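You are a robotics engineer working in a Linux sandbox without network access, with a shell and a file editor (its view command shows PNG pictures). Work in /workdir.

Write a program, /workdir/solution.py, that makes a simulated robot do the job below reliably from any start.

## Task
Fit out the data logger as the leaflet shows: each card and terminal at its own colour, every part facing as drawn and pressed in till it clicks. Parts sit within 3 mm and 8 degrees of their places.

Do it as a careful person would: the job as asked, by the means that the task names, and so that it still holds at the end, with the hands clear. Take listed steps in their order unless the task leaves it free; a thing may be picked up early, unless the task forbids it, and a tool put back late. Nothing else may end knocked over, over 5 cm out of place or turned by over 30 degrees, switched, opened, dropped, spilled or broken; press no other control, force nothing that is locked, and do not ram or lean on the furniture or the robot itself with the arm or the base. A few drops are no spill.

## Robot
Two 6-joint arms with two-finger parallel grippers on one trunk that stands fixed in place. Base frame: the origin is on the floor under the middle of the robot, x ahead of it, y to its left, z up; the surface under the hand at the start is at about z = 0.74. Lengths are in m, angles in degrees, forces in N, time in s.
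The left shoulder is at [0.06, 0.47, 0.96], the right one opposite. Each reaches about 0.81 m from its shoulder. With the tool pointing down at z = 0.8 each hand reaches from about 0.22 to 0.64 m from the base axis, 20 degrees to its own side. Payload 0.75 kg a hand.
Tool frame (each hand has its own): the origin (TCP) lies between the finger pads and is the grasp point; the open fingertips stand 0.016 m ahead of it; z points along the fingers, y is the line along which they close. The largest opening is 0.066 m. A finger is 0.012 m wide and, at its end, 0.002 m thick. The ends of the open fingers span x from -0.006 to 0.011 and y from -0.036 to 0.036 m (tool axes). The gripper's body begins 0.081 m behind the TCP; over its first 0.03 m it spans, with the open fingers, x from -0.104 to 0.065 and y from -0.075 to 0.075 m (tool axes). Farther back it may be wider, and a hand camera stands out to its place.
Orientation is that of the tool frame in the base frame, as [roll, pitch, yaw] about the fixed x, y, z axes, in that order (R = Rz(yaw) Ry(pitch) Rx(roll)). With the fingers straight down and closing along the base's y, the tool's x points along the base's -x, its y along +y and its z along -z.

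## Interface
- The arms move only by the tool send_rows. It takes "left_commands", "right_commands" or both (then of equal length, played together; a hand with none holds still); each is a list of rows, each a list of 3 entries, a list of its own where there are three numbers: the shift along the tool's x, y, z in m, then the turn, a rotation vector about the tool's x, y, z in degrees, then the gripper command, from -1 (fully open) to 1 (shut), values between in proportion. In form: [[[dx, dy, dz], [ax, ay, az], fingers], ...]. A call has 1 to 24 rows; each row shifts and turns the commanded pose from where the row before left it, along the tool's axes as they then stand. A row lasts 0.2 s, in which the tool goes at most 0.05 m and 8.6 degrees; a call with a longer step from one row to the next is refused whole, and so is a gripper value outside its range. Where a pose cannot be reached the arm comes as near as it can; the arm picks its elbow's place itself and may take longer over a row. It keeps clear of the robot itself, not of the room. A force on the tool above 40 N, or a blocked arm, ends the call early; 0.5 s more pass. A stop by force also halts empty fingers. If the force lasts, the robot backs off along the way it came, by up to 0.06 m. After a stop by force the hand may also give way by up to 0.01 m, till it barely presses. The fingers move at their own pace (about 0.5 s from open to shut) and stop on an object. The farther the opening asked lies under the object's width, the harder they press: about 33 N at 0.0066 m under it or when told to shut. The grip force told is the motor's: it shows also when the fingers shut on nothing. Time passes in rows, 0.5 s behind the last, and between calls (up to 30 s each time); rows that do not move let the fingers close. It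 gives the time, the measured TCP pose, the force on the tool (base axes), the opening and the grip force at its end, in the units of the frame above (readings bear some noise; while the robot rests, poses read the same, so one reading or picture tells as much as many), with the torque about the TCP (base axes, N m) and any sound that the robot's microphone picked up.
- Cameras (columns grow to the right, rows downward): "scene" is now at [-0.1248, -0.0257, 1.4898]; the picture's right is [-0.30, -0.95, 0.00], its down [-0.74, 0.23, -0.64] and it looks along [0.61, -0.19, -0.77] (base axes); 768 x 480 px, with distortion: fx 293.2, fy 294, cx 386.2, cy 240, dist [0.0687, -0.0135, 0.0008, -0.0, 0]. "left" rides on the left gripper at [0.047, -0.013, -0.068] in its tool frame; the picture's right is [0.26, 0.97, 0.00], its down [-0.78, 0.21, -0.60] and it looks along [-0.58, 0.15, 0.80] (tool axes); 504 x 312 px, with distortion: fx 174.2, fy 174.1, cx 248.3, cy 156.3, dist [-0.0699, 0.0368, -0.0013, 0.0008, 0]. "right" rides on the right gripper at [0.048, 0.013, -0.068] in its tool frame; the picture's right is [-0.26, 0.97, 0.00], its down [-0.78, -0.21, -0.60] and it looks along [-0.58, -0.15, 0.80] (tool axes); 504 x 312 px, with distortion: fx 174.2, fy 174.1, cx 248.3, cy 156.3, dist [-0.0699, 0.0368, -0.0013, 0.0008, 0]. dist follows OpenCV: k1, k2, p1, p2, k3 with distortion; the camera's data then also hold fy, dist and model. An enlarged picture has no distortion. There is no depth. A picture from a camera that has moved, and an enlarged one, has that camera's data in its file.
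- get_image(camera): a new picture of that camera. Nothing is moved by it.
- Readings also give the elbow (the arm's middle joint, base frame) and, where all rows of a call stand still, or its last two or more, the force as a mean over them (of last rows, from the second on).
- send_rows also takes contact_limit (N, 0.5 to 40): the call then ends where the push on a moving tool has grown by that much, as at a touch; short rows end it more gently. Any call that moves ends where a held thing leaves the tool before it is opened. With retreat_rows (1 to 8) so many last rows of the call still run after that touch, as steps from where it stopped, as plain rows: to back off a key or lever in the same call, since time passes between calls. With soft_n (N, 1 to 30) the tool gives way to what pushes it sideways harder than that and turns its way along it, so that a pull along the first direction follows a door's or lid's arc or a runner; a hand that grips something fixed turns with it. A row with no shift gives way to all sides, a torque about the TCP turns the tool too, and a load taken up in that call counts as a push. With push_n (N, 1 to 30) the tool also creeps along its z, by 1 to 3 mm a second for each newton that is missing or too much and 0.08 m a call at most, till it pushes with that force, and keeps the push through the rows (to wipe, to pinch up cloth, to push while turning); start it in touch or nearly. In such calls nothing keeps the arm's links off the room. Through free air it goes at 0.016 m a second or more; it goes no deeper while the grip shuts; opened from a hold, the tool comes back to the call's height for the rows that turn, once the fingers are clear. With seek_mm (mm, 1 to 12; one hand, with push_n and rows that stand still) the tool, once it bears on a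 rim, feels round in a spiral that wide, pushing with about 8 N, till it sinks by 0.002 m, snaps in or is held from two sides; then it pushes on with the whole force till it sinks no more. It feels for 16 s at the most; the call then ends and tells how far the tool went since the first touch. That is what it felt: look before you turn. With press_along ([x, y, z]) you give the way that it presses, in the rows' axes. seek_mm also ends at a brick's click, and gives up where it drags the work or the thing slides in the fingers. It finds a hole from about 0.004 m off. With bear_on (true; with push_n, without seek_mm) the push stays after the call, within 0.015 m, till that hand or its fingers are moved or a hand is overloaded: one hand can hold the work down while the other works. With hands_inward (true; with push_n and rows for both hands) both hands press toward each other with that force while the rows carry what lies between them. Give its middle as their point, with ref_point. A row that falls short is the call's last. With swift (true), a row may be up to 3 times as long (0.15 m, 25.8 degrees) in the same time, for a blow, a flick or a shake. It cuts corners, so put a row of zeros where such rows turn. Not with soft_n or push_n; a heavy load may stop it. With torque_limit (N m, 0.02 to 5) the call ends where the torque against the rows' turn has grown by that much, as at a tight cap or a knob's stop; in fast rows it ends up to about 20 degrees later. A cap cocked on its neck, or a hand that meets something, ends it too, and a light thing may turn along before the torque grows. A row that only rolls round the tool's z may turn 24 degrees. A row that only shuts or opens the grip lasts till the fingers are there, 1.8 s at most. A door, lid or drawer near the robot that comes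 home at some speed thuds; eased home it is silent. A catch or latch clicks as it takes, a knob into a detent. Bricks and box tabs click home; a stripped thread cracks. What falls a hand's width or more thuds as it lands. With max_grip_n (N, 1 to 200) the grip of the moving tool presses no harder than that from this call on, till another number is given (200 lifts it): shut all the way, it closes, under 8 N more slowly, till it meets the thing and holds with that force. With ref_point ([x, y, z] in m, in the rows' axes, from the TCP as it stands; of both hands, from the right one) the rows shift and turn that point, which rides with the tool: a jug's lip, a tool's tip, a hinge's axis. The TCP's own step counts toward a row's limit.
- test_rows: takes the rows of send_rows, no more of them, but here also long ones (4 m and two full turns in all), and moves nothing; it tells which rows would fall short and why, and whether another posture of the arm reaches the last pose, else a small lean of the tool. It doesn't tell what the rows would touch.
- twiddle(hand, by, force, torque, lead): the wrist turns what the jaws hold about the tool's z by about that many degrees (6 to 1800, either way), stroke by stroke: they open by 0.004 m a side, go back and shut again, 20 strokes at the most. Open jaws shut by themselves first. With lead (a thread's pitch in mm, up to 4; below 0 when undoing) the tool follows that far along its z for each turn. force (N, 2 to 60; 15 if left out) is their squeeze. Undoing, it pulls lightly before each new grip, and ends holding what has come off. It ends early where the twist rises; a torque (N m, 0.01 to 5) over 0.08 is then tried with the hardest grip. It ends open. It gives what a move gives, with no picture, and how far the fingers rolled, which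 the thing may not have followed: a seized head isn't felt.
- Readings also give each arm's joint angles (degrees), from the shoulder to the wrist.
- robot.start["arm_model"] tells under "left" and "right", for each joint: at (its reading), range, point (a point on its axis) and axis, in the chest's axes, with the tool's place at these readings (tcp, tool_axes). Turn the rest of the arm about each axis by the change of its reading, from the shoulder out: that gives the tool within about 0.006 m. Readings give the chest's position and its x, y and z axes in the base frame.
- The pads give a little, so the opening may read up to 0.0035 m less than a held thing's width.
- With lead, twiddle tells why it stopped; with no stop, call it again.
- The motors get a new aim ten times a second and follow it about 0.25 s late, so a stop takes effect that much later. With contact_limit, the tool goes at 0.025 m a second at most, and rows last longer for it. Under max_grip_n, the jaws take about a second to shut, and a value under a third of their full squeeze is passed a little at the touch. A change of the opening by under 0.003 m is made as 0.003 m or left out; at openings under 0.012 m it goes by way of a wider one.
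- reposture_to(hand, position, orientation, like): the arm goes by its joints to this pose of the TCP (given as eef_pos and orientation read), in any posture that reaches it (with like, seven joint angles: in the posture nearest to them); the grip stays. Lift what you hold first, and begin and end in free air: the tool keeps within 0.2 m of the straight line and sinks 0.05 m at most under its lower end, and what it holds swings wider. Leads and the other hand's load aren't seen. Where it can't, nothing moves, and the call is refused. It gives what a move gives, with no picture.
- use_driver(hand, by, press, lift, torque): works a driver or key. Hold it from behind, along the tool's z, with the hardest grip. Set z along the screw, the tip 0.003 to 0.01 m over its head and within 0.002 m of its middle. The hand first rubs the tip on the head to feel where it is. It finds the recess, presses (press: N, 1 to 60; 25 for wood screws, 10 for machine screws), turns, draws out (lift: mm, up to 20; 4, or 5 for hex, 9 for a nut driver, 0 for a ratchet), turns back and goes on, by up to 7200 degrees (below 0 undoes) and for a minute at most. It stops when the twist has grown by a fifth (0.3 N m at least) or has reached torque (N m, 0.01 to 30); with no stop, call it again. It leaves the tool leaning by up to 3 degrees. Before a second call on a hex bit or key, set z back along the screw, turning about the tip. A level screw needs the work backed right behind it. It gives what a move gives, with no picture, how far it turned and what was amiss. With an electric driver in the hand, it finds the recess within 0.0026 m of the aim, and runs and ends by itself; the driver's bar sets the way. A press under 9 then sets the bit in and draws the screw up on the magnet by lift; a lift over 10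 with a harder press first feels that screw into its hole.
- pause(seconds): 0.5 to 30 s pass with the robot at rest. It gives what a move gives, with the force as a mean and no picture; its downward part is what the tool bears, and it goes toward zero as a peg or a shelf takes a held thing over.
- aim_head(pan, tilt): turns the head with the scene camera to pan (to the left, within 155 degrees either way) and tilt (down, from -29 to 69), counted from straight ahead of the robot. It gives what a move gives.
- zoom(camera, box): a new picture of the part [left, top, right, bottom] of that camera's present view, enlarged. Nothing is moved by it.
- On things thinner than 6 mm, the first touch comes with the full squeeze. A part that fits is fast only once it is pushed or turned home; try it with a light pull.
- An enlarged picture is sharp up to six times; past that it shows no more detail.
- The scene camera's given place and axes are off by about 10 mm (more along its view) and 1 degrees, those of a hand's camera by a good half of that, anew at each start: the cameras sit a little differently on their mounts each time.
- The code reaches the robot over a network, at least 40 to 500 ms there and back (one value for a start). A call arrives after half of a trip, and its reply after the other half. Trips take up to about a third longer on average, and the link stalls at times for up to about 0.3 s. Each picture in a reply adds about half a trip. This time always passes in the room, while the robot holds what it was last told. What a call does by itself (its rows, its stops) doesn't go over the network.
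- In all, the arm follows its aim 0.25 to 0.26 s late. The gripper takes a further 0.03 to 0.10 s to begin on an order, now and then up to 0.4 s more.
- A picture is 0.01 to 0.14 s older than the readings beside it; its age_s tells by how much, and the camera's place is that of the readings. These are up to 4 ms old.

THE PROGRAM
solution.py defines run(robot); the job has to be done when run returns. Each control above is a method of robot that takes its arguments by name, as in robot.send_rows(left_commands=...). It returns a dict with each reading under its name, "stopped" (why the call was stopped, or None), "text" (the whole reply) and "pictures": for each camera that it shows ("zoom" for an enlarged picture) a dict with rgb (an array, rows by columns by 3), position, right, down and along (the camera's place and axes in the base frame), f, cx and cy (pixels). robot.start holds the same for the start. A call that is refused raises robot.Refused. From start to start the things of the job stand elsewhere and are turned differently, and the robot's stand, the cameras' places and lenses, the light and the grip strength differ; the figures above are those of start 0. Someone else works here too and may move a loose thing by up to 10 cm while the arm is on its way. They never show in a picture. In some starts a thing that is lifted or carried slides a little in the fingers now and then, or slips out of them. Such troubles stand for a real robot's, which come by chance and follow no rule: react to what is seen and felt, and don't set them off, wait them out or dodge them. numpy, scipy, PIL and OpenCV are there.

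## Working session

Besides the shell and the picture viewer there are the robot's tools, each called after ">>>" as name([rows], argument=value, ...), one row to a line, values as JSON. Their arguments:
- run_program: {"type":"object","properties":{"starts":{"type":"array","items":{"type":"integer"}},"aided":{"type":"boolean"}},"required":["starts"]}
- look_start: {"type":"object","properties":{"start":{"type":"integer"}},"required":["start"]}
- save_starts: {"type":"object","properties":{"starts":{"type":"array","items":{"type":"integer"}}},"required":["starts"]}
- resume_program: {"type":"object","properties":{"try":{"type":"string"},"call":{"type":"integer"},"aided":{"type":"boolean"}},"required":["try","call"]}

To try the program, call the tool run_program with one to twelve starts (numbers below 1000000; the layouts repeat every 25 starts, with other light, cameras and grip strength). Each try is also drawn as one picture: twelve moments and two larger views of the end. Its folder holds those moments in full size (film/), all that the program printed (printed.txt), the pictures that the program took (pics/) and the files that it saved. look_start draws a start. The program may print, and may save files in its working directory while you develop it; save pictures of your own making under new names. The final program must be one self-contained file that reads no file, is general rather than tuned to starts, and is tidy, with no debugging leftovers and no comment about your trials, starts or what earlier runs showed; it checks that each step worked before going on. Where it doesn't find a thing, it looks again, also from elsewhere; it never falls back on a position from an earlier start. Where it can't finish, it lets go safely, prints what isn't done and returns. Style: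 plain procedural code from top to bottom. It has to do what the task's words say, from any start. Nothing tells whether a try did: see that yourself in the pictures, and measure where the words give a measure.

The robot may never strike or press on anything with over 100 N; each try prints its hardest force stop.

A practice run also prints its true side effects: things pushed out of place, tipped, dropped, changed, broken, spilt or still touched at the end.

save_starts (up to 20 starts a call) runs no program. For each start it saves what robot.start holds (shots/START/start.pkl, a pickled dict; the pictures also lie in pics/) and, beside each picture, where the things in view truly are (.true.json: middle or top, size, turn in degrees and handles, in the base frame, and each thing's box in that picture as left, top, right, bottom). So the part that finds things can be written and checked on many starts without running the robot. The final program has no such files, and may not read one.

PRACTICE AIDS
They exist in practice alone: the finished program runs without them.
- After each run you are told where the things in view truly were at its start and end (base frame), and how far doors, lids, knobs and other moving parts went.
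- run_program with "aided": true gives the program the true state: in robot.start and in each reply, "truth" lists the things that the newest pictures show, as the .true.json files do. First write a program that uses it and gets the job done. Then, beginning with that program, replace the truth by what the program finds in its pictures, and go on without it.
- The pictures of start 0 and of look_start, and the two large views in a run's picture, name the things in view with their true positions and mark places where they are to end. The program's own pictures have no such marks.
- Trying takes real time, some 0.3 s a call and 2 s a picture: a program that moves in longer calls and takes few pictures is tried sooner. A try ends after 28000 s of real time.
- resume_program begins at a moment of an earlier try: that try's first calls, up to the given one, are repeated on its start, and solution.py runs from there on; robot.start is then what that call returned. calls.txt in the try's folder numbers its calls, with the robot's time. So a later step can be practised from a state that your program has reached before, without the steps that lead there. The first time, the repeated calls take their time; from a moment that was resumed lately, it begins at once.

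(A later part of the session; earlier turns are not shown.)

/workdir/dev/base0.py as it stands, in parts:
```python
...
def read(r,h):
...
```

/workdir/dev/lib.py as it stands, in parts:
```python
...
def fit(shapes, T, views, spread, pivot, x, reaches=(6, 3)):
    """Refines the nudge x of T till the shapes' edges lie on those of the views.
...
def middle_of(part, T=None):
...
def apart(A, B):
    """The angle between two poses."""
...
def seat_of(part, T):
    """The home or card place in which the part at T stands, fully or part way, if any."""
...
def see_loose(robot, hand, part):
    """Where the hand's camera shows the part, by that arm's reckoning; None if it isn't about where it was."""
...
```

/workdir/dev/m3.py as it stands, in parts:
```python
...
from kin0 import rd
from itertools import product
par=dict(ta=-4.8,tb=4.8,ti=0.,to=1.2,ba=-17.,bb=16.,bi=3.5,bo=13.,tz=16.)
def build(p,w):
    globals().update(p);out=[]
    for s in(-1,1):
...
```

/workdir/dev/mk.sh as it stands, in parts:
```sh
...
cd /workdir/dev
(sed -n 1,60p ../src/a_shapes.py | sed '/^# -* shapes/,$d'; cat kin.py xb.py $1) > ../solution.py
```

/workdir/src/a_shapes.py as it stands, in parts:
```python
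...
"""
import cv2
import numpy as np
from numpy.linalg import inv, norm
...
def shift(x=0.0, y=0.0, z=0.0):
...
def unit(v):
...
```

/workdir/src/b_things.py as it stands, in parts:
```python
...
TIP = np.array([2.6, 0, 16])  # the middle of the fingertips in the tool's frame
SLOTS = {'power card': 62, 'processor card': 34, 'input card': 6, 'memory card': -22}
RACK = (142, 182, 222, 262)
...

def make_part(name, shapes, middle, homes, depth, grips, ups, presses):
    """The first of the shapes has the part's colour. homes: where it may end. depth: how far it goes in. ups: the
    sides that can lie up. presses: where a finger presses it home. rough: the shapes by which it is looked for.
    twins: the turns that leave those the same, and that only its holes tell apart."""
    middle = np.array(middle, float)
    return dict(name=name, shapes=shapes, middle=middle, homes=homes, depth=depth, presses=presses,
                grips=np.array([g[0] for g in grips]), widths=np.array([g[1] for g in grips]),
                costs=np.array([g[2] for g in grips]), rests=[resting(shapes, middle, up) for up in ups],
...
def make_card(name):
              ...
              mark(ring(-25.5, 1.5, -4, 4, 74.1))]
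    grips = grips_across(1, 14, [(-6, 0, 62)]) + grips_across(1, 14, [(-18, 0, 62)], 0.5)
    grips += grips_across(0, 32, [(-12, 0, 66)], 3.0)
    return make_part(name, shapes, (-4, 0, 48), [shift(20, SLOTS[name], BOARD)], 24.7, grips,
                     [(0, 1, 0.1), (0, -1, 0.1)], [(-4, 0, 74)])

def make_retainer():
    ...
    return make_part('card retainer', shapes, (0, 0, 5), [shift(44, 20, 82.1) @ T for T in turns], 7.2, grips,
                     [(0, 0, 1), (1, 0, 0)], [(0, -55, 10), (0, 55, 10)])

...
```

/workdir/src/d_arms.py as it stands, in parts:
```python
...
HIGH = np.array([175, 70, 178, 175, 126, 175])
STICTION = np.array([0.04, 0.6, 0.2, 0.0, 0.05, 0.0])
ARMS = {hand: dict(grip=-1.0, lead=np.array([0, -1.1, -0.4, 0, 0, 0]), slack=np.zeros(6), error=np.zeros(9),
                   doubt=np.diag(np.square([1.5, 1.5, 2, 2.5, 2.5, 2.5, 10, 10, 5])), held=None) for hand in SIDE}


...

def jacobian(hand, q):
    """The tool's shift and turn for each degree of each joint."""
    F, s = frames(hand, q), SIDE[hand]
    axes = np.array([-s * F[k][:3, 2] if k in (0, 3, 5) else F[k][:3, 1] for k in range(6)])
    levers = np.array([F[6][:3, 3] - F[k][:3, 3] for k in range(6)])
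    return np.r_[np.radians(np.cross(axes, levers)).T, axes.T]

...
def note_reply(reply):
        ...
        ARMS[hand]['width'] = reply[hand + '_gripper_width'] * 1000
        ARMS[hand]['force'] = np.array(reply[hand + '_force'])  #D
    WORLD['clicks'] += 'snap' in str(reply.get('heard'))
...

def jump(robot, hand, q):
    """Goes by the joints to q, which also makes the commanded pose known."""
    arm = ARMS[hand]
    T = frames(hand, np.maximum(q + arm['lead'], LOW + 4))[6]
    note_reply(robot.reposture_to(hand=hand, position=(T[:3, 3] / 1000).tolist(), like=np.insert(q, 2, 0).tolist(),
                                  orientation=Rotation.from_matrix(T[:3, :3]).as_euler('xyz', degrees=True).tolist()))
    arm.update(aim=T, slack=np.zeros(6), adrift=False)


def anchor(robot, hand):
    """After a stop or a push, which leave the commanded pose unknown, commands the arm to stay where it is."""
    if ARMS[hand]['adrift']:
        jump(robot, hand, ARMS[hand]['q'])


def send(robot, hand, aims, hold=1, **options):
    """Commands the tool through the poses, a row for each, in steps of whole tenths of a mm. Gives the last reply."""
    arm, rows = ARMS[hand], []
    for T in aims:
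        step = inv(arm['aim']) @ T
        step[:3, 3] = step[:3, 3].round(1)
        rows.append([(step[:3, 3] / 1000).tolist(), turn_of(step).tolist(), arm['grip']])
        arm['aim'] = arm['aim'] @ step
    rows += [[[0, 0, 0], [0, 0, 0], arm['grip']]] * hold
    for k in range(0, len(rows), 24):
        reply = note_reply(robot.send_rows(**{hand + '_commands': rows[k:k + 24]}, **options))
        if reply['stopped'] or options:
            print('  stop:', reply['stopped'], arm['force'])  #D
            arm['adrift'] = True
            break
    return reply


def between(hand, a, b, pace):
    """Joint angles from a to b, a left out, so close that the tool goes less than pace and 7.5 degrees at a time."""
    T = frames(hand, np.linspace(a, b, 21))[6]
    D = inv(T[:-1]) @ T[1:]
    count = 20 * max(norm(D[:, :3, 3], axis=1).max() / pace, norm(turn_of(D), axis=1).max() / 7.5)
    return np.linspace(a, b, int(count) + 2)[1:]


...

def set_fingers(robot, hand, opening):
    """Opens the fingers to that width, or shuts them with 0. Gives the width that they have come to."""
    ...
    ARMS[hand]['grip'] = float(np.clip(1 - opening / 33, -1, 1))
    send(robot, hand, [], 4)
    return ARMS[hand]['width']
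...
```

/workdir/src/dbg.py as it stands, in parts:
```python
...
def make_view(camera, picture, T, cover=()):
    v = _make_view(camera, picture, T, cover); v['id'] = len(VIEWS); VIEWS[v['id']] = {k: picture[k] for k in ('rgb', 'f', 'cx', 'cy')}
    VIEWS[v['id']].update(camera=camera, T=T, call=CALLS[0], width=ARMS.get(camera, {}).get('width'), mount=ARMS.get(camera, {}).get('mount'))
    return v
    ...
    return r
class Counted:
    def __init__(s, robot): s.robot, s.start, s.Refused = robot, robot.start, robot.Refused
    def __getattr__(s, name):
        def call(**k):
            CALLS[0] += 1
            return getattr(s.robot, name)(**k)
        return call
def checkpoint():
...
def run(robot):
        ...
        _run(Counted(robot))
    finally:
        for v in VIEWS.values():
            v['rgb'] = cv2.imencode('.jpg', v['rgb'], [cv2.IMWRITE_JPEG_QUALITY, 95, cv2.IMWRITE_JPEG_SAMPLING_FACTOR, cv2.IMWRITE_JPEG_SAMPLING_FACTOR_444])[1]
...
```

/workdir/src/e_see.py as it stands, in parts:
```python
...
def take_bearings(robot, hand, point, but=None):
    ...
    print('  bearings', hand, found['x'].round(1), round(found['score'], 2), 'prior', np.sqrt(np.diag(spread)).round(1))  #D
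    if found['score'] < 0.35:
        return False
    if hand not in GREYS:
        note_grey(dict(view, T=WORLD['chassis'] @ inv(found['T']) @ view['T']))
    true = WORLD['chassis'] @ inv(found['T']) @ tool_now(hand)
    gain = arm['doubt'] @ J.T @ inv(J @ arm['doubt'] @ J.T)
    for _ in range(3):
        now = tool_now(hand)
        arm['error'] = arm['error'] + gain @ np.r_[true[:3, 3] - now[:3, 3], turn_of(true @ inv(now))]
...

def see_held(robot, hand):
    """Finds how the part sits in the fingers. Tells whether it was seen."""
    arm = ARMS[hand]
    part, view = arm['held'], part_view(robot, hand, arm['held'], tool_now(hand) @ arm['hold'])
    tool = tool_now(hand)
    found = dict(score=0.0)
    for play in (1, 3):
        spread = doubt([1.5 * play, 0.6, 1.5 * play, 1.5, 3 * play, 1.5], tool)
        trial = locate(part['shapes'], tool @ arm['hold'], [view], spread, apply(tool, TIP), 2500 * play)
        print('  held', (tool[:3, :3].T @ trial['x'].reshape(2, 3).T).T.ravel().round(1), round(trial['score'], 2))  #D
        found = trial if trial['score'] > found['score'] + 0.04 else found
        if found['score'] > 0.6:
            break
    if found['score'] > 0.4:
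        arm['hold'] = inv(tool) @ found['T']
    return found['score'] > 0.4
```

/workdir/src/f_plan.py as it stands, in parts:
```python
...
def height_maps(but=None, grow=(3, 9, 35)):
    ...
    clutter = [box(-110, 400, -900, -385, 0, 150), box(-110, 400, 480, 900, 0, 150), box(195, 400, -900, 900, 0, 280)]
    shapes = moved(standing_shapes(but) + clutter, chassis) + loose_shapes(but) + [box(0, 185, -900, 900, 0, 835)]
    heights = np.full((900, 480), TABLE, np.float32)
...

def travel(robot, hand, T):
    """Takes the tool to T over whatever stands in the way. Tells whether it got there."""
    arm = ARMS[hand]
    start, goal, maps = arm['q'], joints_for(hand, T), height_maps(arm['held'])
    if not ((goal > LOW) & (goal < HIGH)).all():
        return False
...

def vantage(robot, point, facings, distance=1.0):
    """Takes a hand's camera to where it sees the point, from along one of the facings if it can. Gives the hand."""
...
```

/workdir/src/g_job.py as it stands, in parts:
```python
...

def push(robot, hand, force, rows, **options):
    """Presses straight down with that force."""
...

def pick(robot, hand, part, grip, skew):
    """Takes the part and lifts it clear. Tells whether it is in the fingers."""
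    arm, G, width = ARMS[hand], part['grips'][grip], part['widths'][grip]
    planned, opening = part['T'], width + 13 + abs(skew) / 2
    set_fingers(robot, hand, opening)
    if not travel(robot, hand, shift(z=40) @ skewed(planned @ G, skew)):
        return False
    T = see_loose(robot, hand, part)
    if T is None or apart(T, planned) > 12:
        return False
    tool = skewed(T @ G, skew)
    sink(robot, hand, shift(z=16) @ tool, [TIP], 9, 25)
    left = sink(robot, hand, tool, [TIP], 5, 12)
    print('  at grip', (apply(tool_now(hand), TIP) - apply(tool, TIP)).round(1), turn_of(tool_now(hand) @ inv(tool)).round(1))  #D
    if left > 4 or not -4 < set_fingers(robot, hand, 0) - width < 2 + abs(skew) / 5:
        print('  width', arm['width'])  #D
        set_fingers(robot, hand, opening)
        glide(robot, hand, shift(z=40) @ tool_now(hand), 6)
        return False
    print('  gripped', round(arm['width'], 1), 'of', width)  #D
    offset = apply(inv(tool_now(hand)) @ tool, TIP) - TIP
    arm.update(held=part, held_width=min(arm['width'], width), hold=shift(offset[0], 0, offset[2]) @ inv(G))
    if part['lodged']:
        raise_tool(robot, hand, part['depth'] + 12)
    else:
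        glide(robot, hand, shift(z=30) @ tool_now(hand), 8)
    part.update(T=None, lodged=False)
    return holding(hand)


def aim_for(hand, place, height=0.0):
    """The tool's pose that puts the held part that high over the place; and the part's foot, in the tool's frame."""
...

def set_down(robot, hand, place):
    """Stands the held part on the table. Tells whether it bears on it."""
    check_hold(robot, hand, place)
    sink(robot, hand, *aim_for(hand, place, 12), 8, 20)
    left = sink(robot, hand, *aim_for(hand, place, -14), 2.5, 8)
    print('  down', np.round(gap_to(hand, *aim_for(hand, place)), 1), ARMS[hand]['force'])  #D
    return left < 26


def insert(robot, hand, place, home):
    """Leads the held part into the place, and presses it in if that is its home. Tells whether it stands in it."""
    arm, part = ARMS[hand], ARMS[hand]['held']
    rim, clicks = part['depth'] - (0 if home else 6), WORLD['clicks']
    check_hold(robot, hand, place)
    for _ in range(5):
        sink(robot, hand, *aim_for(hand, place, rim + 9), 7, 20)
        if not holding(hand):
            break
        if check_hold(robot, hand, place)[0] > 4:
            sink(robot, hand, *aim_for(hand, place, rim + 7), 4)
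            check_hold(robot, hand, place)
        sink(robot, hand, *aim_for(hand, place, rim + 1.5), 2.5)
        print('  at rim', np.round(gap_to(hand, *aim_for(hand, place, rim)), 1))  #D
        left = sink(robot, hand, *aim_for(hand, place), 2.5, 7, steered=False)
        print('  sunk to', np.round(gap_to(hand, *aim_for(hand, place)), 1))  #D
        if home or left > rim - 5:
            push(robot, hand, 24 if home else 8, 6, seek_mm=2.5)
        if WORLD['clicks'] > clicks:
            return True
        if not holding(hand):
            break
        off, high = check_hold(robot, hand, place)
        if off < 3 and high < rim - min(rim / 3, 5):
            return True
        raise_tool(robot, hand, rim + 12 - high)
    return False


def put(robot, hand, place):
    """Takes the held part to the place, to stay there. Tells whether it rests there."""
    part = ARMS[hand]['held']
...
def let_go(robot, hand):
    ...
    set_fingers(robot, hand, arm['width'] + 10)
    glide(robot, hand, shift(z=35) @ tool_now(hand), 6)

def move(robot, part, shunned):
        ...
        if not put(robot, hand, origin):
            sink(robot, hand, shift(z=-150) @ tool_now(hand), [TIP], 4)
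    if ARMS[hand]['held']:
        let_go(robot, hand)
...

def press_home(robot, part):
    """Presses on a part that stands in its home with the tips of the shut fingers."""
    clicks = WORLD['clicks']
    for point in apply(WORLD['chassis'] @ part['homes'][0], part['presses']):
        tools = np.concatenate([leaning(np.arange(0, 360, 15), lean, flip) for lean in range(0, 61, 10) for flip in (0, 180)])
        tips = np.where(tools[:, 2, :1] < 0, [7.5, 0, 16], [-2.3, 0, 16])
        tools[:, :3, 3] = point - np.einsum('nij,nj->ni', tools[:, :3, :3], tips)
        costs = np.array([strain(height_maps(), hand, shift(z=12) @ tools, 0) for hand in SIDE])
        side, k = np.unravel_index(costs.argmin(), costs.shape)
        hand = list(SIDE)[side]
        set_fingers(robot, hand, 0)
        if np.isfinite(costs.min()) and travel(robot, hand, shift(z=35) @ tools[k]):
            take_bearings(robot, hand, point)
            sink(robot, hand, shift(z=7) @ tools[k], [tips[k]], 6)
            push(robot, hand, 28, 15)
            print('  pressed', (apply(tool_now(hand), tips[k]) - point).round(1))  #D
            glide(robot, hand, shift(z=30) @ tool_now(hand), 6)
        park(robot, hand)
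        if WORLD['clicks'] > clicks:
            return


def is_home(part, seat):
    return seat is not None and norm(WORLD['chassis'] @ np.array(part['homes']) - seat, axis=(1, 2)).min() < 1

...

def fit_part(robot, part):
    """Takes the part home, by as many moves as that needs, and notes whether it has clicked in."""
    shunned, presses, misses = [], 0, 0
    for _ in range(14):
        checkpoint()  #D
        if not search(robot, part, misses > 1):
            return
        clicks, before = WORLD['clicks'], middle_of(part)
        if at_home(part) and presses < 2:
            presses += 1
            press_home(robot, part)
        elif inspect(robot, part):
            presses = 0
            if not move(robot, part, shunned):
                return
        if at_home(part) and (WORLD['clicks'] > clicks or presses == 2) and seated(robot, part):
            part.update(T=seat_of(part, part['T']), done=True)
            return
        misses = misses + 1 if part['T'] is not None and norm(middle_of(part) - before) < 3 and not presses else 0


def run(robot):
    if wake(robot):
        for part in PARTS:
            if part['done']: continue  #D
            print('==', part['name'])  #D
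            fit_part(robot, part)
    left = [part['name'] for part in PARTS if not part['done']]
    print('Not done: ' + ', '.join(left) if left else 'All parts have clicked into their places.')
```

```bash
cd /workdir; mkdir -p old; cp -r src old/src_022; python3 - <<'E'
import re
p='src/d_arms.py'; s=open(p).read()
s=s.replace('''STICTION = np.array([0.04, 0.6, 0.2, 0.0, 0.05, 0.0])
ARMS = {hand: dict(grip=-1.0, lead=np.array([0, -1.1, -0.4, 0, 0, 0]), slack=np.zeros(6), error=np.zeros(9),
                   doubt=np.diag(np.square([1.5, 1.5, 2, 2.5, 2.5, 2.5, 10, 10, 5])), held=None) for hand in SIDE}
''','''SAG = np.array([0, -1.1, -0.45, 0, 0, 0])  # how far the command must lead each joint against its weight
STICTION = np.array([0.04, 0.6, 0.2, 0.0, 0.05, 0.0])  # and how much farther to set it going
STIFFNESS = np.array([5.5, 5.1, 4.8, 1.1, 2.3, 0.7])  # N m a degree
ARMS = {hand: dict(grip=-1.0, lead=SAG, slack=np.zeros(6), adrift=True, held=None, error=np.zeros(9),
                   doubt=np.diag(np.square([1.5, 1.5, 2, 2.5, 2.5, 2.5, 10, 10, 5]))) for hand in SIDE}
''')
s=s.replace('''def jacobian(hand, q):
    """The tool's shift and turn for each degree of each joint."""
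    F, s = frames(hand, q), SIDE[hand]
    axes = np.array([-s * F[k][:3, 2] if k in (0, 3, 5) else F[k][:3, 1] for k in range(6)])
    levers = np.array([F[6][:3, 3] - F[k][:3, 3] for k in range(6)])
''','''def jacobian(hand, point=(0, 0, 0)):
    """The shift of a point of the tool, and the tool's turn, for each degree of each joint."""
    F, s = frames(hand, ARMS[hand]['q'] + ARMS[hand]['error'][:6]), SIDE[hand]
    axes = np.array([-s * F[k][:3, 2] if k in (0, 3, 5) else F[k][:3, 1] for k in range(6)])
    levers = np.array([apply(F[6], point) - F[k][:3, 3] for k in range(6)])
''')
s=s.replace('''    arm = ARMS[hand]
    J = np.c_[jacobian(hand, arm['q'] + arm['error'][:6]), np.eye(6)[:, :3]]
    return J, J @ arm['doubt'] @ J.T''','''    J = np.c_[jacobian(hand), np.eye(6)[:, :3]]
    return J, J @ ARMS[hand]['doubt'] @ J.T''')
s=s.replace("np.array(reply[hand + '_force'])  #D","np.array(reply[hand + '_force'])")
a=s.index('def jump('); b=s.index('def set_fingers(')
s=s[:a]+'''def jump(robot, hand, q):
    """Goes by the joints to q, which also makes the commanded pose known. Tells whether it got there."""
    arm = ARMS[hand]
    slack = np.clip(8 * (q - arm['q']), -STICTION, STICTION)
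    T = frames(hand, np.maximum(q + SAG + slack, LOW + 4))[6]
    angles = Rotation.from_matrix(T[:3, :3]).as_euler('xyz', degrees=True)
    try:
        reply = note_reply(robot.reposture_to(hand=hand, position=(T[:3, 3] / 1000).tolist(),
                                              orientation=angles.tolist(), like=np.insert(q, 2, 0).tolist()))
    except robot.Refused:
        print('  refused', hand, arm['q'].round(), q.round(), sys.exc_info()[1])  #D
        return False
    arm.update(aim=T, lead=SAG, slack=slack, adrift=bool(reply['stopped']) or np.abs(q - arm['q'])[:3].max() > 4)
    if arm['adrift']: print('  jump stop', hand, q.round(), (q - arm['q']).round(1), arm['force'], reply['text'][:200])  #D
    return not arm['adrift']


def anchor(robot, hand):
    """After a stop, which leaves the commanded pose unknown, commands the arm to stay where it is."""
    arm = ARMS[hand]
    if arm['adrift'] and not jump(robot, hand, arm['q']):
        arm.update(aim=arm['read'], adrift=False)


def between(hand, a, b, pace):
    """Joint angles from a to b, a left out, so close that the tool goes less than pace and 7.5 degrees at a time."""
    T = frames(hand, np.linspace(a, b, 21))[6]
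    D = inv(T[:-1]) @ T[1:]
    count = 20 * max(norm(D[:, :3, 3], axis=1).max() / pace, norm(turn_of(D), axis=1).max() / 7.5)
    return np.linspace(a, b, int(count) + 2)[1:]


def send(robot, hand, commands, pace=6.0, hold=1):
    """Commands the joints through these angles, by rows in whole tenths of a mm. Tells whether the arm kept up."""
    arm, rows = ARMS[hand], []
    for q in commands:
        for T in frames(hand, between(hand, solve_joints(hand, arm['aim']), np.maximum(q, LOW + 4), pace))[6]:
            step = inv(arm['aim']) @ T
            step[:3, 3] = step[:3, 3].round(1)
            rows.append([(step[:3, 3] / 1000).tolist(), turn_of(step).tolist(), arm['grip']])
            arm['aim'] = arm['aim'] @ step
    rows += [[[0, 0, 0], [0, 0, 0], arm['grip']]] * hold
    for k in range(0, len(rows), 24):
        reply = note_reply(robot.send_rows(**{hand + '_commands': rows[k:k + 24]}))
        if reply['stopped']:
            break
    arm['adrift'] = bool(reply['stopped']) or np.abs(solve_joints(hand, arm['aim']) - arm['q'])[:3].max() > 6
    if arm['adrift']: print('  stop', hand, arm['force'], (solve_joints(hand, arm['aim']) - arm['q']).round(1), reply['text'][:200])  #D
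    return not arm['adrift']


def glide(robot, hand, height):
    """Takes the tool straight up through free air, as far as the arm can follow."""
    anchor(robot, hand)
    arm, commands = ARMS[hand], []
    last = arm['q']
    for z in np.arange(5, height + 1, 5):
        q = joints_for(hand, shift(z=z) @ tool_now(hand))
        if np.abs(q - last).max() > 30 or (q < LOW).any() or (q > HIGH + 10).any():
            break
        arm['slack'] = np.clip(arm['slack'] + 8 * (q - last), -STICTION, STICTION)
        commands.append(q + arm['lead'] + arm['slack'])
        last = q
    send(robot, hand, commands, 8)


def steer(robot, hand, T, points):
    """One small step that takes the points, which ride with the tool, toward their places at T.

    Shoulder and elbow stick when they turn back, so the other joints stand in for them where they can."""
    anchor(robot, hand)
    arm, now, middle = ARMS[hand], tool_now(hand), np.mean(points, 0)
    x = np.r_[apply(T, middle) - apply(now, middle), turn_of(T @ inv(now))] * [0.6, 0.6, 1, 0.6, 0.6, 0.6]
    fineness = 1 / np.array([0.3, 0.3, 0.6] + [18 / max(norm(points - middle, axis=1).max(), 30)] * 3)
    A, b = jacobian(hand, middle) * fineness[:, None], x * fineness
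    options = []
    for free in ([1, 1, 1, 1, 1, 1], [1, 0, 1, 1, 1, 1], [1, 1, 0, 1, 1, 1], [1, 0, 0, 1, 1, 1]):
        step = np.linalg.solve((A * free).T @ (A * free) + 0.2 * np.eye(6), (A * free).T @ b)
        options.append((((A @ step - b) ** 2).sum() + 5 * (step * arm['slack'] < 0)[1:3].sum(), step))
    step = min(options, key=first_of)[1]
    step = step / max(np.abs(step).max() / 4, 1)
    before, arm['slack'] = arm['slack'], np.clip(arm['slack'] + 8 * step, -STICTION, STICTION)
    return send(robot, hand, [solve_joints(hand, arm['aim']) + step + arm['slack'] - before])


def gap_to(hand, T, points):
    """How far the points that ride with the tool are off their plumb lines at T at worst, and how high the lowest is."""
    gaps = apply(tool_now(hand), points) - apply(T, points)
    return norm(gaps[:, :2], axis=1).max(), gaps[:, 2].min()


def sink(robot, hand, T, points, pace, steered=True):
    """Lowers the points that ride with the tool to their places at T, or till it touches something.

    Unless it is steered, it goes aside wherever it is pushed. Gives the height that is left."""
    arm, behind, allowed = ARMS[hand], 0.0, 0.7
    for _ in range(50):
        off, high = gap_to(hand, T, points)
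        off = steered * max(off, norm(turn_of(T @ inv(tool_now(hand)))) - 0.6)
        if high < -1.5 or max(off, high) < allowed or behind > (1.5 if arm['force'][2] > 4.5 else 10):
            break
        step = np.clip(high - off, 0.3, pace) * (high > -0.5)
        if not steer(robot, hand, shift(z=high - step) @ T if steered else shift(z=-step) @ tool_now(hand), points):
            break
        gone = high - gap_to(hand, T, points)[1]
        if VERBOSE: print('    sink', np.round(gap_to(hand, T, points), 1), (apply(tool_now(hand), points) - apply(T, points)).mean(0).round(1), turn_of(tool_now(hand) @ inv(T)).round(1), arm['force'], (solve_joints(hand, arm['aim']) - arm['q']).round(1))  #D
        behind = 0.0 if gone > max(step / 2, 0.5) else behind + step - gone
        allowed += 0.07 * (high < 2)
        if not behind and arm['force'][2] < 4.5:
            arm['lead'] = np.clip(solve_joints(hand, arm['aim']) - arm['q'] - arm['slack'], SAG - 1, SAG + 1)
    return gap_to(hand, T, points)[1]


def relax(robot, hand):
    """Takes the load off the joints, so that the tool stays where it is when it lets go."""
    anchor(robot, hand)
    arm = ARMS[hand]
    arm['slack'] = np.zeros(6)
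    send(robot, hand, [arm['q'] + arm['lead']])


def slide(robot, hand, way, limit, point, shake=0.0, slant=(0, 0)):
    """Moves the tool up or down its plumb line by way, or till something clicks or withstands a force of limit.

    A command beyond an obstacle would push the soft arm aside. So where the tool is held up, each joint is wound up
    for its share of a push at the point, along that line or by slant aside of it, while a smaller force circles round
    to shake the part free. Tells whether it went all the way."""
    anchor(robot, hand)
    arm, start, clicks, up = ARMS[hand], tool_now(hand), WORLD['clicks'], np.sign(way)
    arm['slack'] = np.clip(8 * (joints_for(hand, shift(z=3 * up) @ start) - arm['q']), -STICTION, STICTION)
    round_about = np.r_[circle(0, 0, 0, 1)[::2], [[1, 0, 0], [0, 0, 0]]]
    gone, moved_by, effort = 0.0, 2.0, 0.0
    for _ in range(45):
        if gone > abs(way) - 1 or effort > limit or WORLD['clicks'] > clicks or norm(arm['force']) > 34:
            break
        step = np.clip(moved_by + 1, 0.5, min(3, abs(way) - gone))
        forces = effort * unit(np.r_[slant, up])[None]
        if shake and moved_by < 1 and effort < 22:
            forces = forces + min(shake * effort, 4) * round_about
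        q = joints_for(hand, shift(z=up * (gone + step)) @ start) + arm['lead'] + arm['slack']
        if not send(robot, hand, q + np.degrees(forces @ jacobian(hand, point)[:3]) / 1000 / STIFFNESS):
            break
        moved_by = up * (apply(tool_now(hand), point) - apply(start, point))[2] - gone
        if VERBOSE: print('    slide', round(effort, 1), (apply(tool_now(hand), point) - apply(start, point)).round(1), turn_of(tool_now(hand) @ inv(start)).round(1), arm['force'])  #D
        gone += moved_by
        effort = max(effort + min(3 - 1.3 * moved_by, 3.5), 0)
    print('  slid', round(up * gone, 1), 'of', round(way, 1), 'effort', round(effort, 1), arm['force'], (apply(tool_now(hand), point) - apply(start, point))[:2].round(1))  #D
    relax(robot, hand)
    return gone > abs(way) - 1


'''+s[b:]
s=s.replace("send(robot, hand, [], 4)","send(robot, hand, [], hold=4)")
open(p,'w').write(s)

p='src/f_plan.py'; s=open(p).read()
s=s.replace("[box(0, 185, -900, 900, 0, 835)]","[box(0, 205, -900, 900, 0, 858)]")
a=s.index('def travel('); b=s.index('def vantage(')
s=s[:a]+'''def shortfall(maps, hand, route):
    """By how much the arm and what it holds come too near to things at worst, on a route of joint angles."""
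    arm = ARMS[hand]
    q = np.concatenate([route[:1]] + [between(hand, a, b, 8) for a, b in zip(route, route[1:])])
    clear = np.minimum(*room(maps, hand, q, arm['width']))
    if arm['held']:
        clear = np.minimum(clear, above(maps[1], apply(tool_at(hand, q) @ arm['hold'], arm['held']['corners'])).min(1))
    way = np.r_[0, np.cumsum(norm(np.diff(tool_at(hand, q)[:, :3, 3], axis=0), axis=1))]
    wanted = np.minimum(35, np.minimum(clear[0] + way / 3, clear[-1] + (way[-1] - way) / 3) - 4)
    return max((wanted - clear).max(), 0)


def travel(robot, hand, T):
    """Takes the tool to T, lifting the shoulder over whatever stands in the way. Tells whether it got there."""
    start, goal, maps = ARMS[hand]['q'], joints_for(hand, T), height_maps(ARMS[hand]['held'])
    if not ((goal > LOW) & (goal < HIGH + 4)).all():
        return False
    routes = []
    for lifts in sorted(product((0, 5, 11, 20, 32), repeat=2), key=sum):
        route = np.array([start, start, goal, goal])
        route[1:3, 1] = np.maximum(route[1:3, 1] - lifts, np.minimum(route[1:3, 1], -32))
        routes.append((shortfall(maps, hand, route), route))
        if not routes[-1][0]:
            break
    short, route = min(routes, key=first_of)
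    print('  travel', hand, goal.round(), 'lift', (route[[0, 3], 1] - route[1:3, 1]).round(), 'short', round(short, 1))  #D
    legs = [q for a, b in zip(route, route[1:])
            for q in np.linspace(a, b, int(np.ceil((np.abs(b - a) / [45, 45, 45, 90, 90, 120]).max())) + 1)[1:]]
    return short < 25 and all(jump(robot, hand, q) for q in legs)


def park(robot, hand):
    """Takes the arm out of the other's way and out of the scene camera's view."""
    for _ in range(3):
        if travel(robot, hand, shift(310, 480 * SIDE[hand], 1030) @ leaning(0, 0)):
            return
        glide(robot, hand, 50)


'''+s[b:]
open(p,'w').write(s)

p='src/a_shapes.py'; s=open(p).read()
s=s.replace('import cv2\n','from itertools import product\n\nimport cv2\n',1)
open(p,'w').write(s)

p='src/b_things.py'; s=open(p).read()
s=s.replace('''SLOTS = {''','''PADS = np.array([2.6, 0, 9])  # where the fingers bear on what they hold
SLOTS = {''',1)
s=s.replace('''def make_part(name, shapes, middle, homes, depth, grips, ups, presses):
    """The first of the shapes has the part's colour. homes: where it may end. depth: how far it goes in. ups: the
    sides that can lie up. presses: where a finger presses it home. rough: the shapes by which it is looked for.
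    twins: the turns that leave those the same, and that only its holes tell apart."""
    middle = np.array(middle, float)
    return dict(name=name, shapes=shapes, middle=middle, homes=homes, depth=depth, presses=presses,
''','''def make_part(name, shapes, middle, homes, depth, grips, ups, presses, catch=(0, 0, -1000)):
    """The first of the shapes has the part's colour. homes: where it may end. depth: how far it goes in. ups: the
    sides that can lie up. presses: where a finger presses it home. catch: where a push must aim not to wedge it.
    rough: the shapes by which it is looked for. twins: the turns that leave those the same, and that only its holes
    tell apart."""
    middle = np.array(middle, float)
    return dict(name=name, shapes=shapes, middle=middle, homes=homes, depth=depth, presses=presses, catch=catch,
''')
s=s.replace('''    grips = grips_across(1, 14, [(-6, 0, 62)]) + grips_across(1, 14, [(-18, 0, 62)], 0.5)
    grips += grips_across(0, 32, [(-12, 0, 66)], 3.0)
''','''    grips = [grip for grip in grips_across(1, 14, [(-1, 0, 62)]) if grip[0][0, 2] > 0.1]
    grips += grips_across(1, 14, [(-8, 0, 62)], 0.4) + grips_across(1, 14, [(-18, 0, 62)], 1.5)
    grips += grips_across(0, 32, [(-12, 0, 66)], 3.0)
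''')
s=s.replace("[(0, 1, 0.1), (0, -1, 0.1)], [(-4, 0, 74)])","[(0, 1, 0.1), (0, -1, 0.1)], [(-3, 0, 74)], (10, 0, 5))")
s=s.replace("[(0, -55, 10), (0, 55, 10)])","[(0, 0, 10), (0, -50, 10), (0, 50, 10)])")
open(p,'w').write(s)

p='src/e_see.py'; s=open(p).read()
s=s.replace('''    if found['score'] < 0.35:
        return False
''','''    if found['score'] < 0.35:
        return False
    if (np.abs(apply(inv(WORLD['chassis']), point)[:2]) < [68, 100]).all():  # the chassis has play in its jig
        shapes = [s for s in shapes if (np.abs(s['corners'][:, :2]) < [69, 101]).all()]
        x, _, H = fit(shapes, WORLD['chassis'], [covered], spread, tool_now(hand)[:3, 3], found['x'])
        if np.abs(x - found['x']).max() > 0.4: print('  chassis alone', (x - found['x']).round(1))  #D
        found.update(T=nudged(WORLD['chassis'], x, tool_now(hand)[:3, 3]), H=H)
''')
a=s.index('def see_held(')
s=s[:a]+'''def see_held(robot, hand):
    """Finds how the part sits in the fingers, between which it may have slid and swung. Tells whether it was seen."""
    arm = ARMS[hand]
    part, view = arm['held'], part_view(robot, hand, arm['held'], tool_now(hand) @ arm['hold'])
    tool = tool_now(hand)
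    found = dict(score=0.0)
    for play in (1, 3):
        spread = doubt([1.5 * play, 0.6, 1.5 * play, 1.5, 3 * play, 1.5], tool)
        trial = locate(part['shapes'], tool @ arm['hold'], [view], spread, apply(tool, TIP), 2500 * play)
        for _ in range(3):
            if norm(trial['x']) > 1.5:
                again = locate(part['shapes'], trial['T'], [view], doubt([1, 0.3, 1, 0.5, 2, 0.5], tool), apply(tool, TIP), 800)
                trial = again if again['score'] > trial['score'] - 0.01 else dict(trial, x=np.zeros(6))
        print('  held', np.r_[apply(inv(tool) @ trial['T'] @ inv(arm['hold']), TIP) - TIP, turn_of(inv(tool) @ trial['T'] @ inv(arm['hold']))].round(1), round(trial['score'], 2))  #D
        found = trial if trial['score'] > found['score'] + 0.04 else found
        if found['score'] > 0.6:
            break
    if found['score'] > 0.4:
        arm['hold'] = inv(tool) @ found['T']
    return found['score'] > 0.4


'''
open(p,'w').write(s)

p='src/g_job.py'; s=open(p).read()
a=s.index('def push('); b=s.index('def aim_for(')
s=s[:a]+'''def pick(robot, hand, part, grip, skew):
    """Takes the part and lifts it clear. Tells whether that worked."""
    arm, G, width = ARMS[hand], part['grips'][grip], part['widths'][grip]
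    planned, opening = part['T'], width + 13 + abs(skew) / 2
    set_fingers(robot, hand, opening)
    if not travel(robot, hand, shift(z=40) @ skewed(planned @ G, skew)):
        return False
    T = see_loose(robot, hand, part)
    if T is None or apart(T, planned) > 12:
        return False
    tool = skewed(T @ G, skew)
    sink(robot, hand, shift(z=16) @ tool, [TIP], 9)
    left = sink(robot, hand, tool, [TIP], 4)
    print('  at grip', (apply(tool_now(hand), TIP) - apply(tool, TIP)).round(1), turn_of(tool_now(hand) @ inv(tool)).round(1))  #D
    if left > 4 or not -4 < set_fingers(robot, hand, 0) - width < 2 + abs(skew) / 5:
        print('  width', arm['width'])  #D
        set_fingers(robot, hand, opening)
        glide(robot, hand, 40)
        return False
    print('  gripped', round(arm['width'], 1), 'of', width)  #D
    miss = inv(tool_now(hand)) @ tool
    hold = shift(*apply(miss, TIP) * [1, 0, 1]) @ spin(1, turn_of(miss)[1]) @ shift(*-TIP) @ inv(G)
    arm.update(held=part, held_width=min(arm['width'], width), hold=hold)
    if part['lodged'] and not slide(robot, hand, part['depth'] + 3, 12, PADS, 0.7):
        return False
    glide(robot, hand, 15 if part['lodged'] else 30)
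    part.update(T=None, lodged=False)
    return holding(hand)


'''+s[b:]
a=s.index('def set_down('); b=s.index('def put(')
s=s[:a]+'''def set_down(robot, hand, place):
    """Stands the held part on the table. Tells whether it bears on it."""
    check_hold(robot, hand, place)
    sink(robot, hand, *aim_for(hand, place, 12), 8)
    left = sink(robot, hand, *aim_for(hand, place, -14), 2.5)
    print('  down', np.round(gap_to(hand, *aim_for(hand, place)), 1), ARMS[hand]['force'])  #D
    relax(robot, hand)
    return left < 26


def slant_to(part, place, point):
    """How far aside a push from the point must go for each mm down, to aim at the catch of the part at the place."""
    way = apply(place, part['catch']) - point
    return np.clip(way[:2] / -way[2], -0.5, 0.5)


def insert(robot, hand, place, home):
    """Leads the held part into the place, and presses it in if that is its home. Tells whether it stands in it."""
    arm, part = ARMS[hand], ARMS[hand]['held']
    rim, clicks = part['depth'] if home else 21, WORLD['clicks']
    check_hold(robot, hand, place)
    for _ in range(5):
        sink(robot, hand, *aim_for(hand, place, rim + 9), 7)
        if not holding(hand):
            break
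        if check_hold(robot, hand, place)[0] > 4:
            sink(robot, hand, *aim_for(hand, place, rim + 7), 4)
            check_hold(robot, hand, place)
        sink(robot, hand, *aim_for(hand, place, rim + 1.5), 2.5)
        print('  at rim', np.round(gap_to(hand, *aim_for(hand, place, rim)), 1), turn_of(tool_now(hand) @ arm['hold'] @ inv(place)).round(1))  #D
        sink(robot, hand, *aim_for(hand, place, rim - 4), 2, steered=False)
        print('  sunk to', np.round(gap_to(hand, *aim_for(hand, place)), 1))  #D
        slide(robot, hand, -max(gap_to(hand, *aim_for(hand, place))[1], 1.5), 8, PADS, 1.0)
        if WORLD['clicks'] > clicks or not holding(hand):
            break
        off, high = check_hold(robot, hand, place)
        inside_it, pads = off < 3 and high < rim - min(rim / 3, 5), apply(tool_now(hand), PADS)
        if home and (inside_it or off < 2 and rim < 10) and norm((apply(place, part['catch']) - pads)[:2]) < 38:
            slide(robot, hand, -high - 8, 33, PADS, 0.5, slant_to(part, place, pads))
            inside_it |= WORLD['clicks'] > clicks
        if inside_it:
            return True
        if not slide(robot, hand, max(rim + 4 - high, 2), 12, PADS, 0.7):
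            return True
        glide(robot, hand, 10)
    return WORLD['clicks'] > clicks


'''+s[b:]
s=s.replace("glide(robot, hand, shift(z=35) @ tool_now(hand), 6)","glide(robot, hand, 35)")
s=s.replace('''            sink(robot, hand, shift(z=-150) @ tool_now(hand), [TIP], 4)
''','''            sink(robot, hand, shift(z=-190) @ tool_now(hand), [TIP], 4)
            relax(robot, hand)
''')
a=s.index('def press_home('); b=s.index('def is_home(')
s=s[:a]+'''def press_home(robot, part):
    """Presses on a part that stands in its home with the tips of the shut fingers."""
    clicks, home = WORLD['clicks'], WORLD['chassis'] @ part['homes'][0]
    tools = np.concatenate([leaning(np.arange(0, 360, 15), lean, flip) for lean in range(0, 61, 10) for flip in (0, 180)])
    tips = np.where(tools[:, 2, :1] < 0, [7.5, 0, 16], [-2.3, 0, 16])
    for point in apply(home, part['presses']):
        tools[:, :3, 3] = point - np.einsum('nij,nj->ni', tools[:, :3, :3], tips)
        costs = np.array([strain(height_maps(), hand, shift(z=12) @ tools, 0) for hand in SIDE])
        side, k = np.unravel_index(costs.argmin(), costs.shape)
        hand = list(SIDE)[side]
        set_fingers(robot, hand, 0)
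        if np.isfinite(costs.min()) and travel(robot, hand, shift(z=part['depth'] + 20) @ tools[k]):
            take_bearings(robot, hand, point, part)
            sink(robot, hand, shift(z=10) @ tools[k], [tips[k]], 6)
            high = sink(robot, hand, shift(z=-3) @ tools[k], [tips[k]], 2.5)
            print('  touched', hand, (apply(tool_now(hand), tips[k]) - point).round(1), tools[k][:3, 2].round(2))  #D
            slide(robot, hand, -high - 4, 33, tips[k], 0.25, slant_to(part, home, point))
            glide(robot, hand, 30)
        park(robot, hand)
        if WORLD['clicks'] > clicks:
            return


'''+s[b:]
a=s.index('def fit_part(')
s=s[:a]+'''def fit_part(robot, part):
    """Takes the part home, by as many moves as that needs, and notes whether it has clicked in."""
    shunned, presses, misses = [], 0, 0
    for _ in range(10):
        checkpoint()  #D
        if not search(robot, part, misses > 1):
            return
        clicks, before = WORLD['clicks'], middle_of(part)
        if at_home(part) and presses < 2:
            presses += 1
            press_home(robot, part)
        elif inspect(robot, part):
            presses = 0
            if not move(robot, part, shunned):
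                return
        if at_home(part) and (WORLD['clicks'] > clicks or presses == 2 and seated(robot, part)):
            part.update(T=seat_of(part, part['T']), done=True)
            return
        misses = misses + 1 if part['T'] is not None and norm(middle_of(part) - before) < 3 and not presses else 0


def run(robot):
    ready = wake(robot)
    for step in (PARTS[:4], PARTS[4:5], PARTS[5:6], PARTS[6:]):
        for part in step * 2:
            if ready and not part['done']:
                print('==', part['name'])  #D
                fit_part(robot, part)
        ready = all(part['done'] for part in step)
    for hand in SIDE:
        set_fingers(robot, hand, 66)
    left = [part['name'] for part in PARTS if not part['done']]
    print('Not done: ' + ', '.join(left) if left else 'All parts have clicked into their places.')
'''
open(p,'w').write(s)

p='src/dbg.py'; s=open(p).read()
s=s.replace("VIEWS[v['id']].update(camera=camera,","VIEWS[v['id']].update(rgb=cv2.imencode('.jpg', v['rgb'], [cv2.IMWRITE_JPEG_QUALITY, 93, cv2.IMWRITE_JPEG_SAMPLING_FACTOR, cv2.IMWRITE_JPEG_SAMPLING_FACTOR_444])[1], camera=camera,")
s=re.sub(r"        for v in VIEWS.values\(\):\n.*\n","",s)
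s=s.replace("            CALLS[0] += 1\n","            CALLS[0] += 1\n            if CALLS[0] > CAP: raise Capped()\n")
s=s.replace("class Counted:","CAP = 1500\nclass Capped(Exception): pass\nclass Counted:")
s=s.replace("    finally:\n","    except Capped:\n        print('CAPPED')\n    except Exception:\n        import traceback; print('CRASH', traceback.format_exc())\n    finally:\n")
open(p,'w').write(s)
E
src/build.sh; sed -n '/^def run/,$p' src/dbg.py; sed -n '/^_run = run/,$p' src/dbg.py; cat dev/undef.py | head -30; df -h /workdir | tail -1; du -sh runs
```

```text
unused globals ['make_card', 'make_terminal']
def run(robot):
    t = time.process_time()
    try:
        _run(Counted(robot))
    except Capped:
        print('CAPPED')
    except Exception:
        import traceback; print('CRASH', traceback.format_exc())
    finally:
        pickle.dump(dict(LOG=LOG, VIEWS=VIEWS, MARKS=MARKS, EXTRA=globals().get('EXTRA'), WORLD=WORLD, GREYS=GREYS), open('log.pkl', 'wb'))
        print(' ' * 2500 + '.')
        print('cpu', round(time.process_time() - t), 'pictures', len(VIEWS), 'calls', CALLS[0], 'not done', [p['name'] for p in PARTS if not p['done']])
_run = run
def run(robot):
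    t = time.process_time()
    try:
        _run(Counted(robot))
    except Capped:
        print('CAPPED')
    except Exception:
        import traceback; print('CRASH', traceback.format_exc())
    finally:
        pickle.dump(dict(LOG=LOG, VIEWS=VIEWS, MARKS=MARKS, EXTRA=globals().get('EXTRA'), WORLD=WORLD, GREYS=GREYS), open('log.pkl', 'wb'))
        print(' ' * 2500 + '.')
        print('cpu', round(time.process_time() - t), 'pictures', len(VIEWS), 'calls', CALLS[0], 'not done', [p['name'] for p in PARTS if not p['done']])
import ast,builtins,symtable,sys
src=open('/workdir/solution.py').read()
top=symtable.symtable(src,'s','exec')
defined={s.get_name() for s in top.get_symbols() if s.is_assigned() or s.is_imported() or s.is_namespace()}|set(dir(builtins))
used=set()
def walk(t):
    for s in t.get_symbols():
        if s.is_referenced() and (s.is_global() or t is top):
            used.add(s.get_name())
            if s.get_name() not in defined: print('UNDEFINED',s.get_name(),'in',t.get_name())
        if 0 and s.is_local() and s.is_assigned() and not s.is_referenced() and s.get_name()!='_' and not any(s.get_name() in c.get_identifiers() for c in t.get_children()): print('unused local',s.get_name(),'in',t.get_name())
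    for c in t.get_children(): walk(c)
walk(top)
print('unused globals',sorted(defined-used-set(dir(builtins))-{'run'}))
/dev/vda        252G  2.5G   79G   4% /
921M	runs
```

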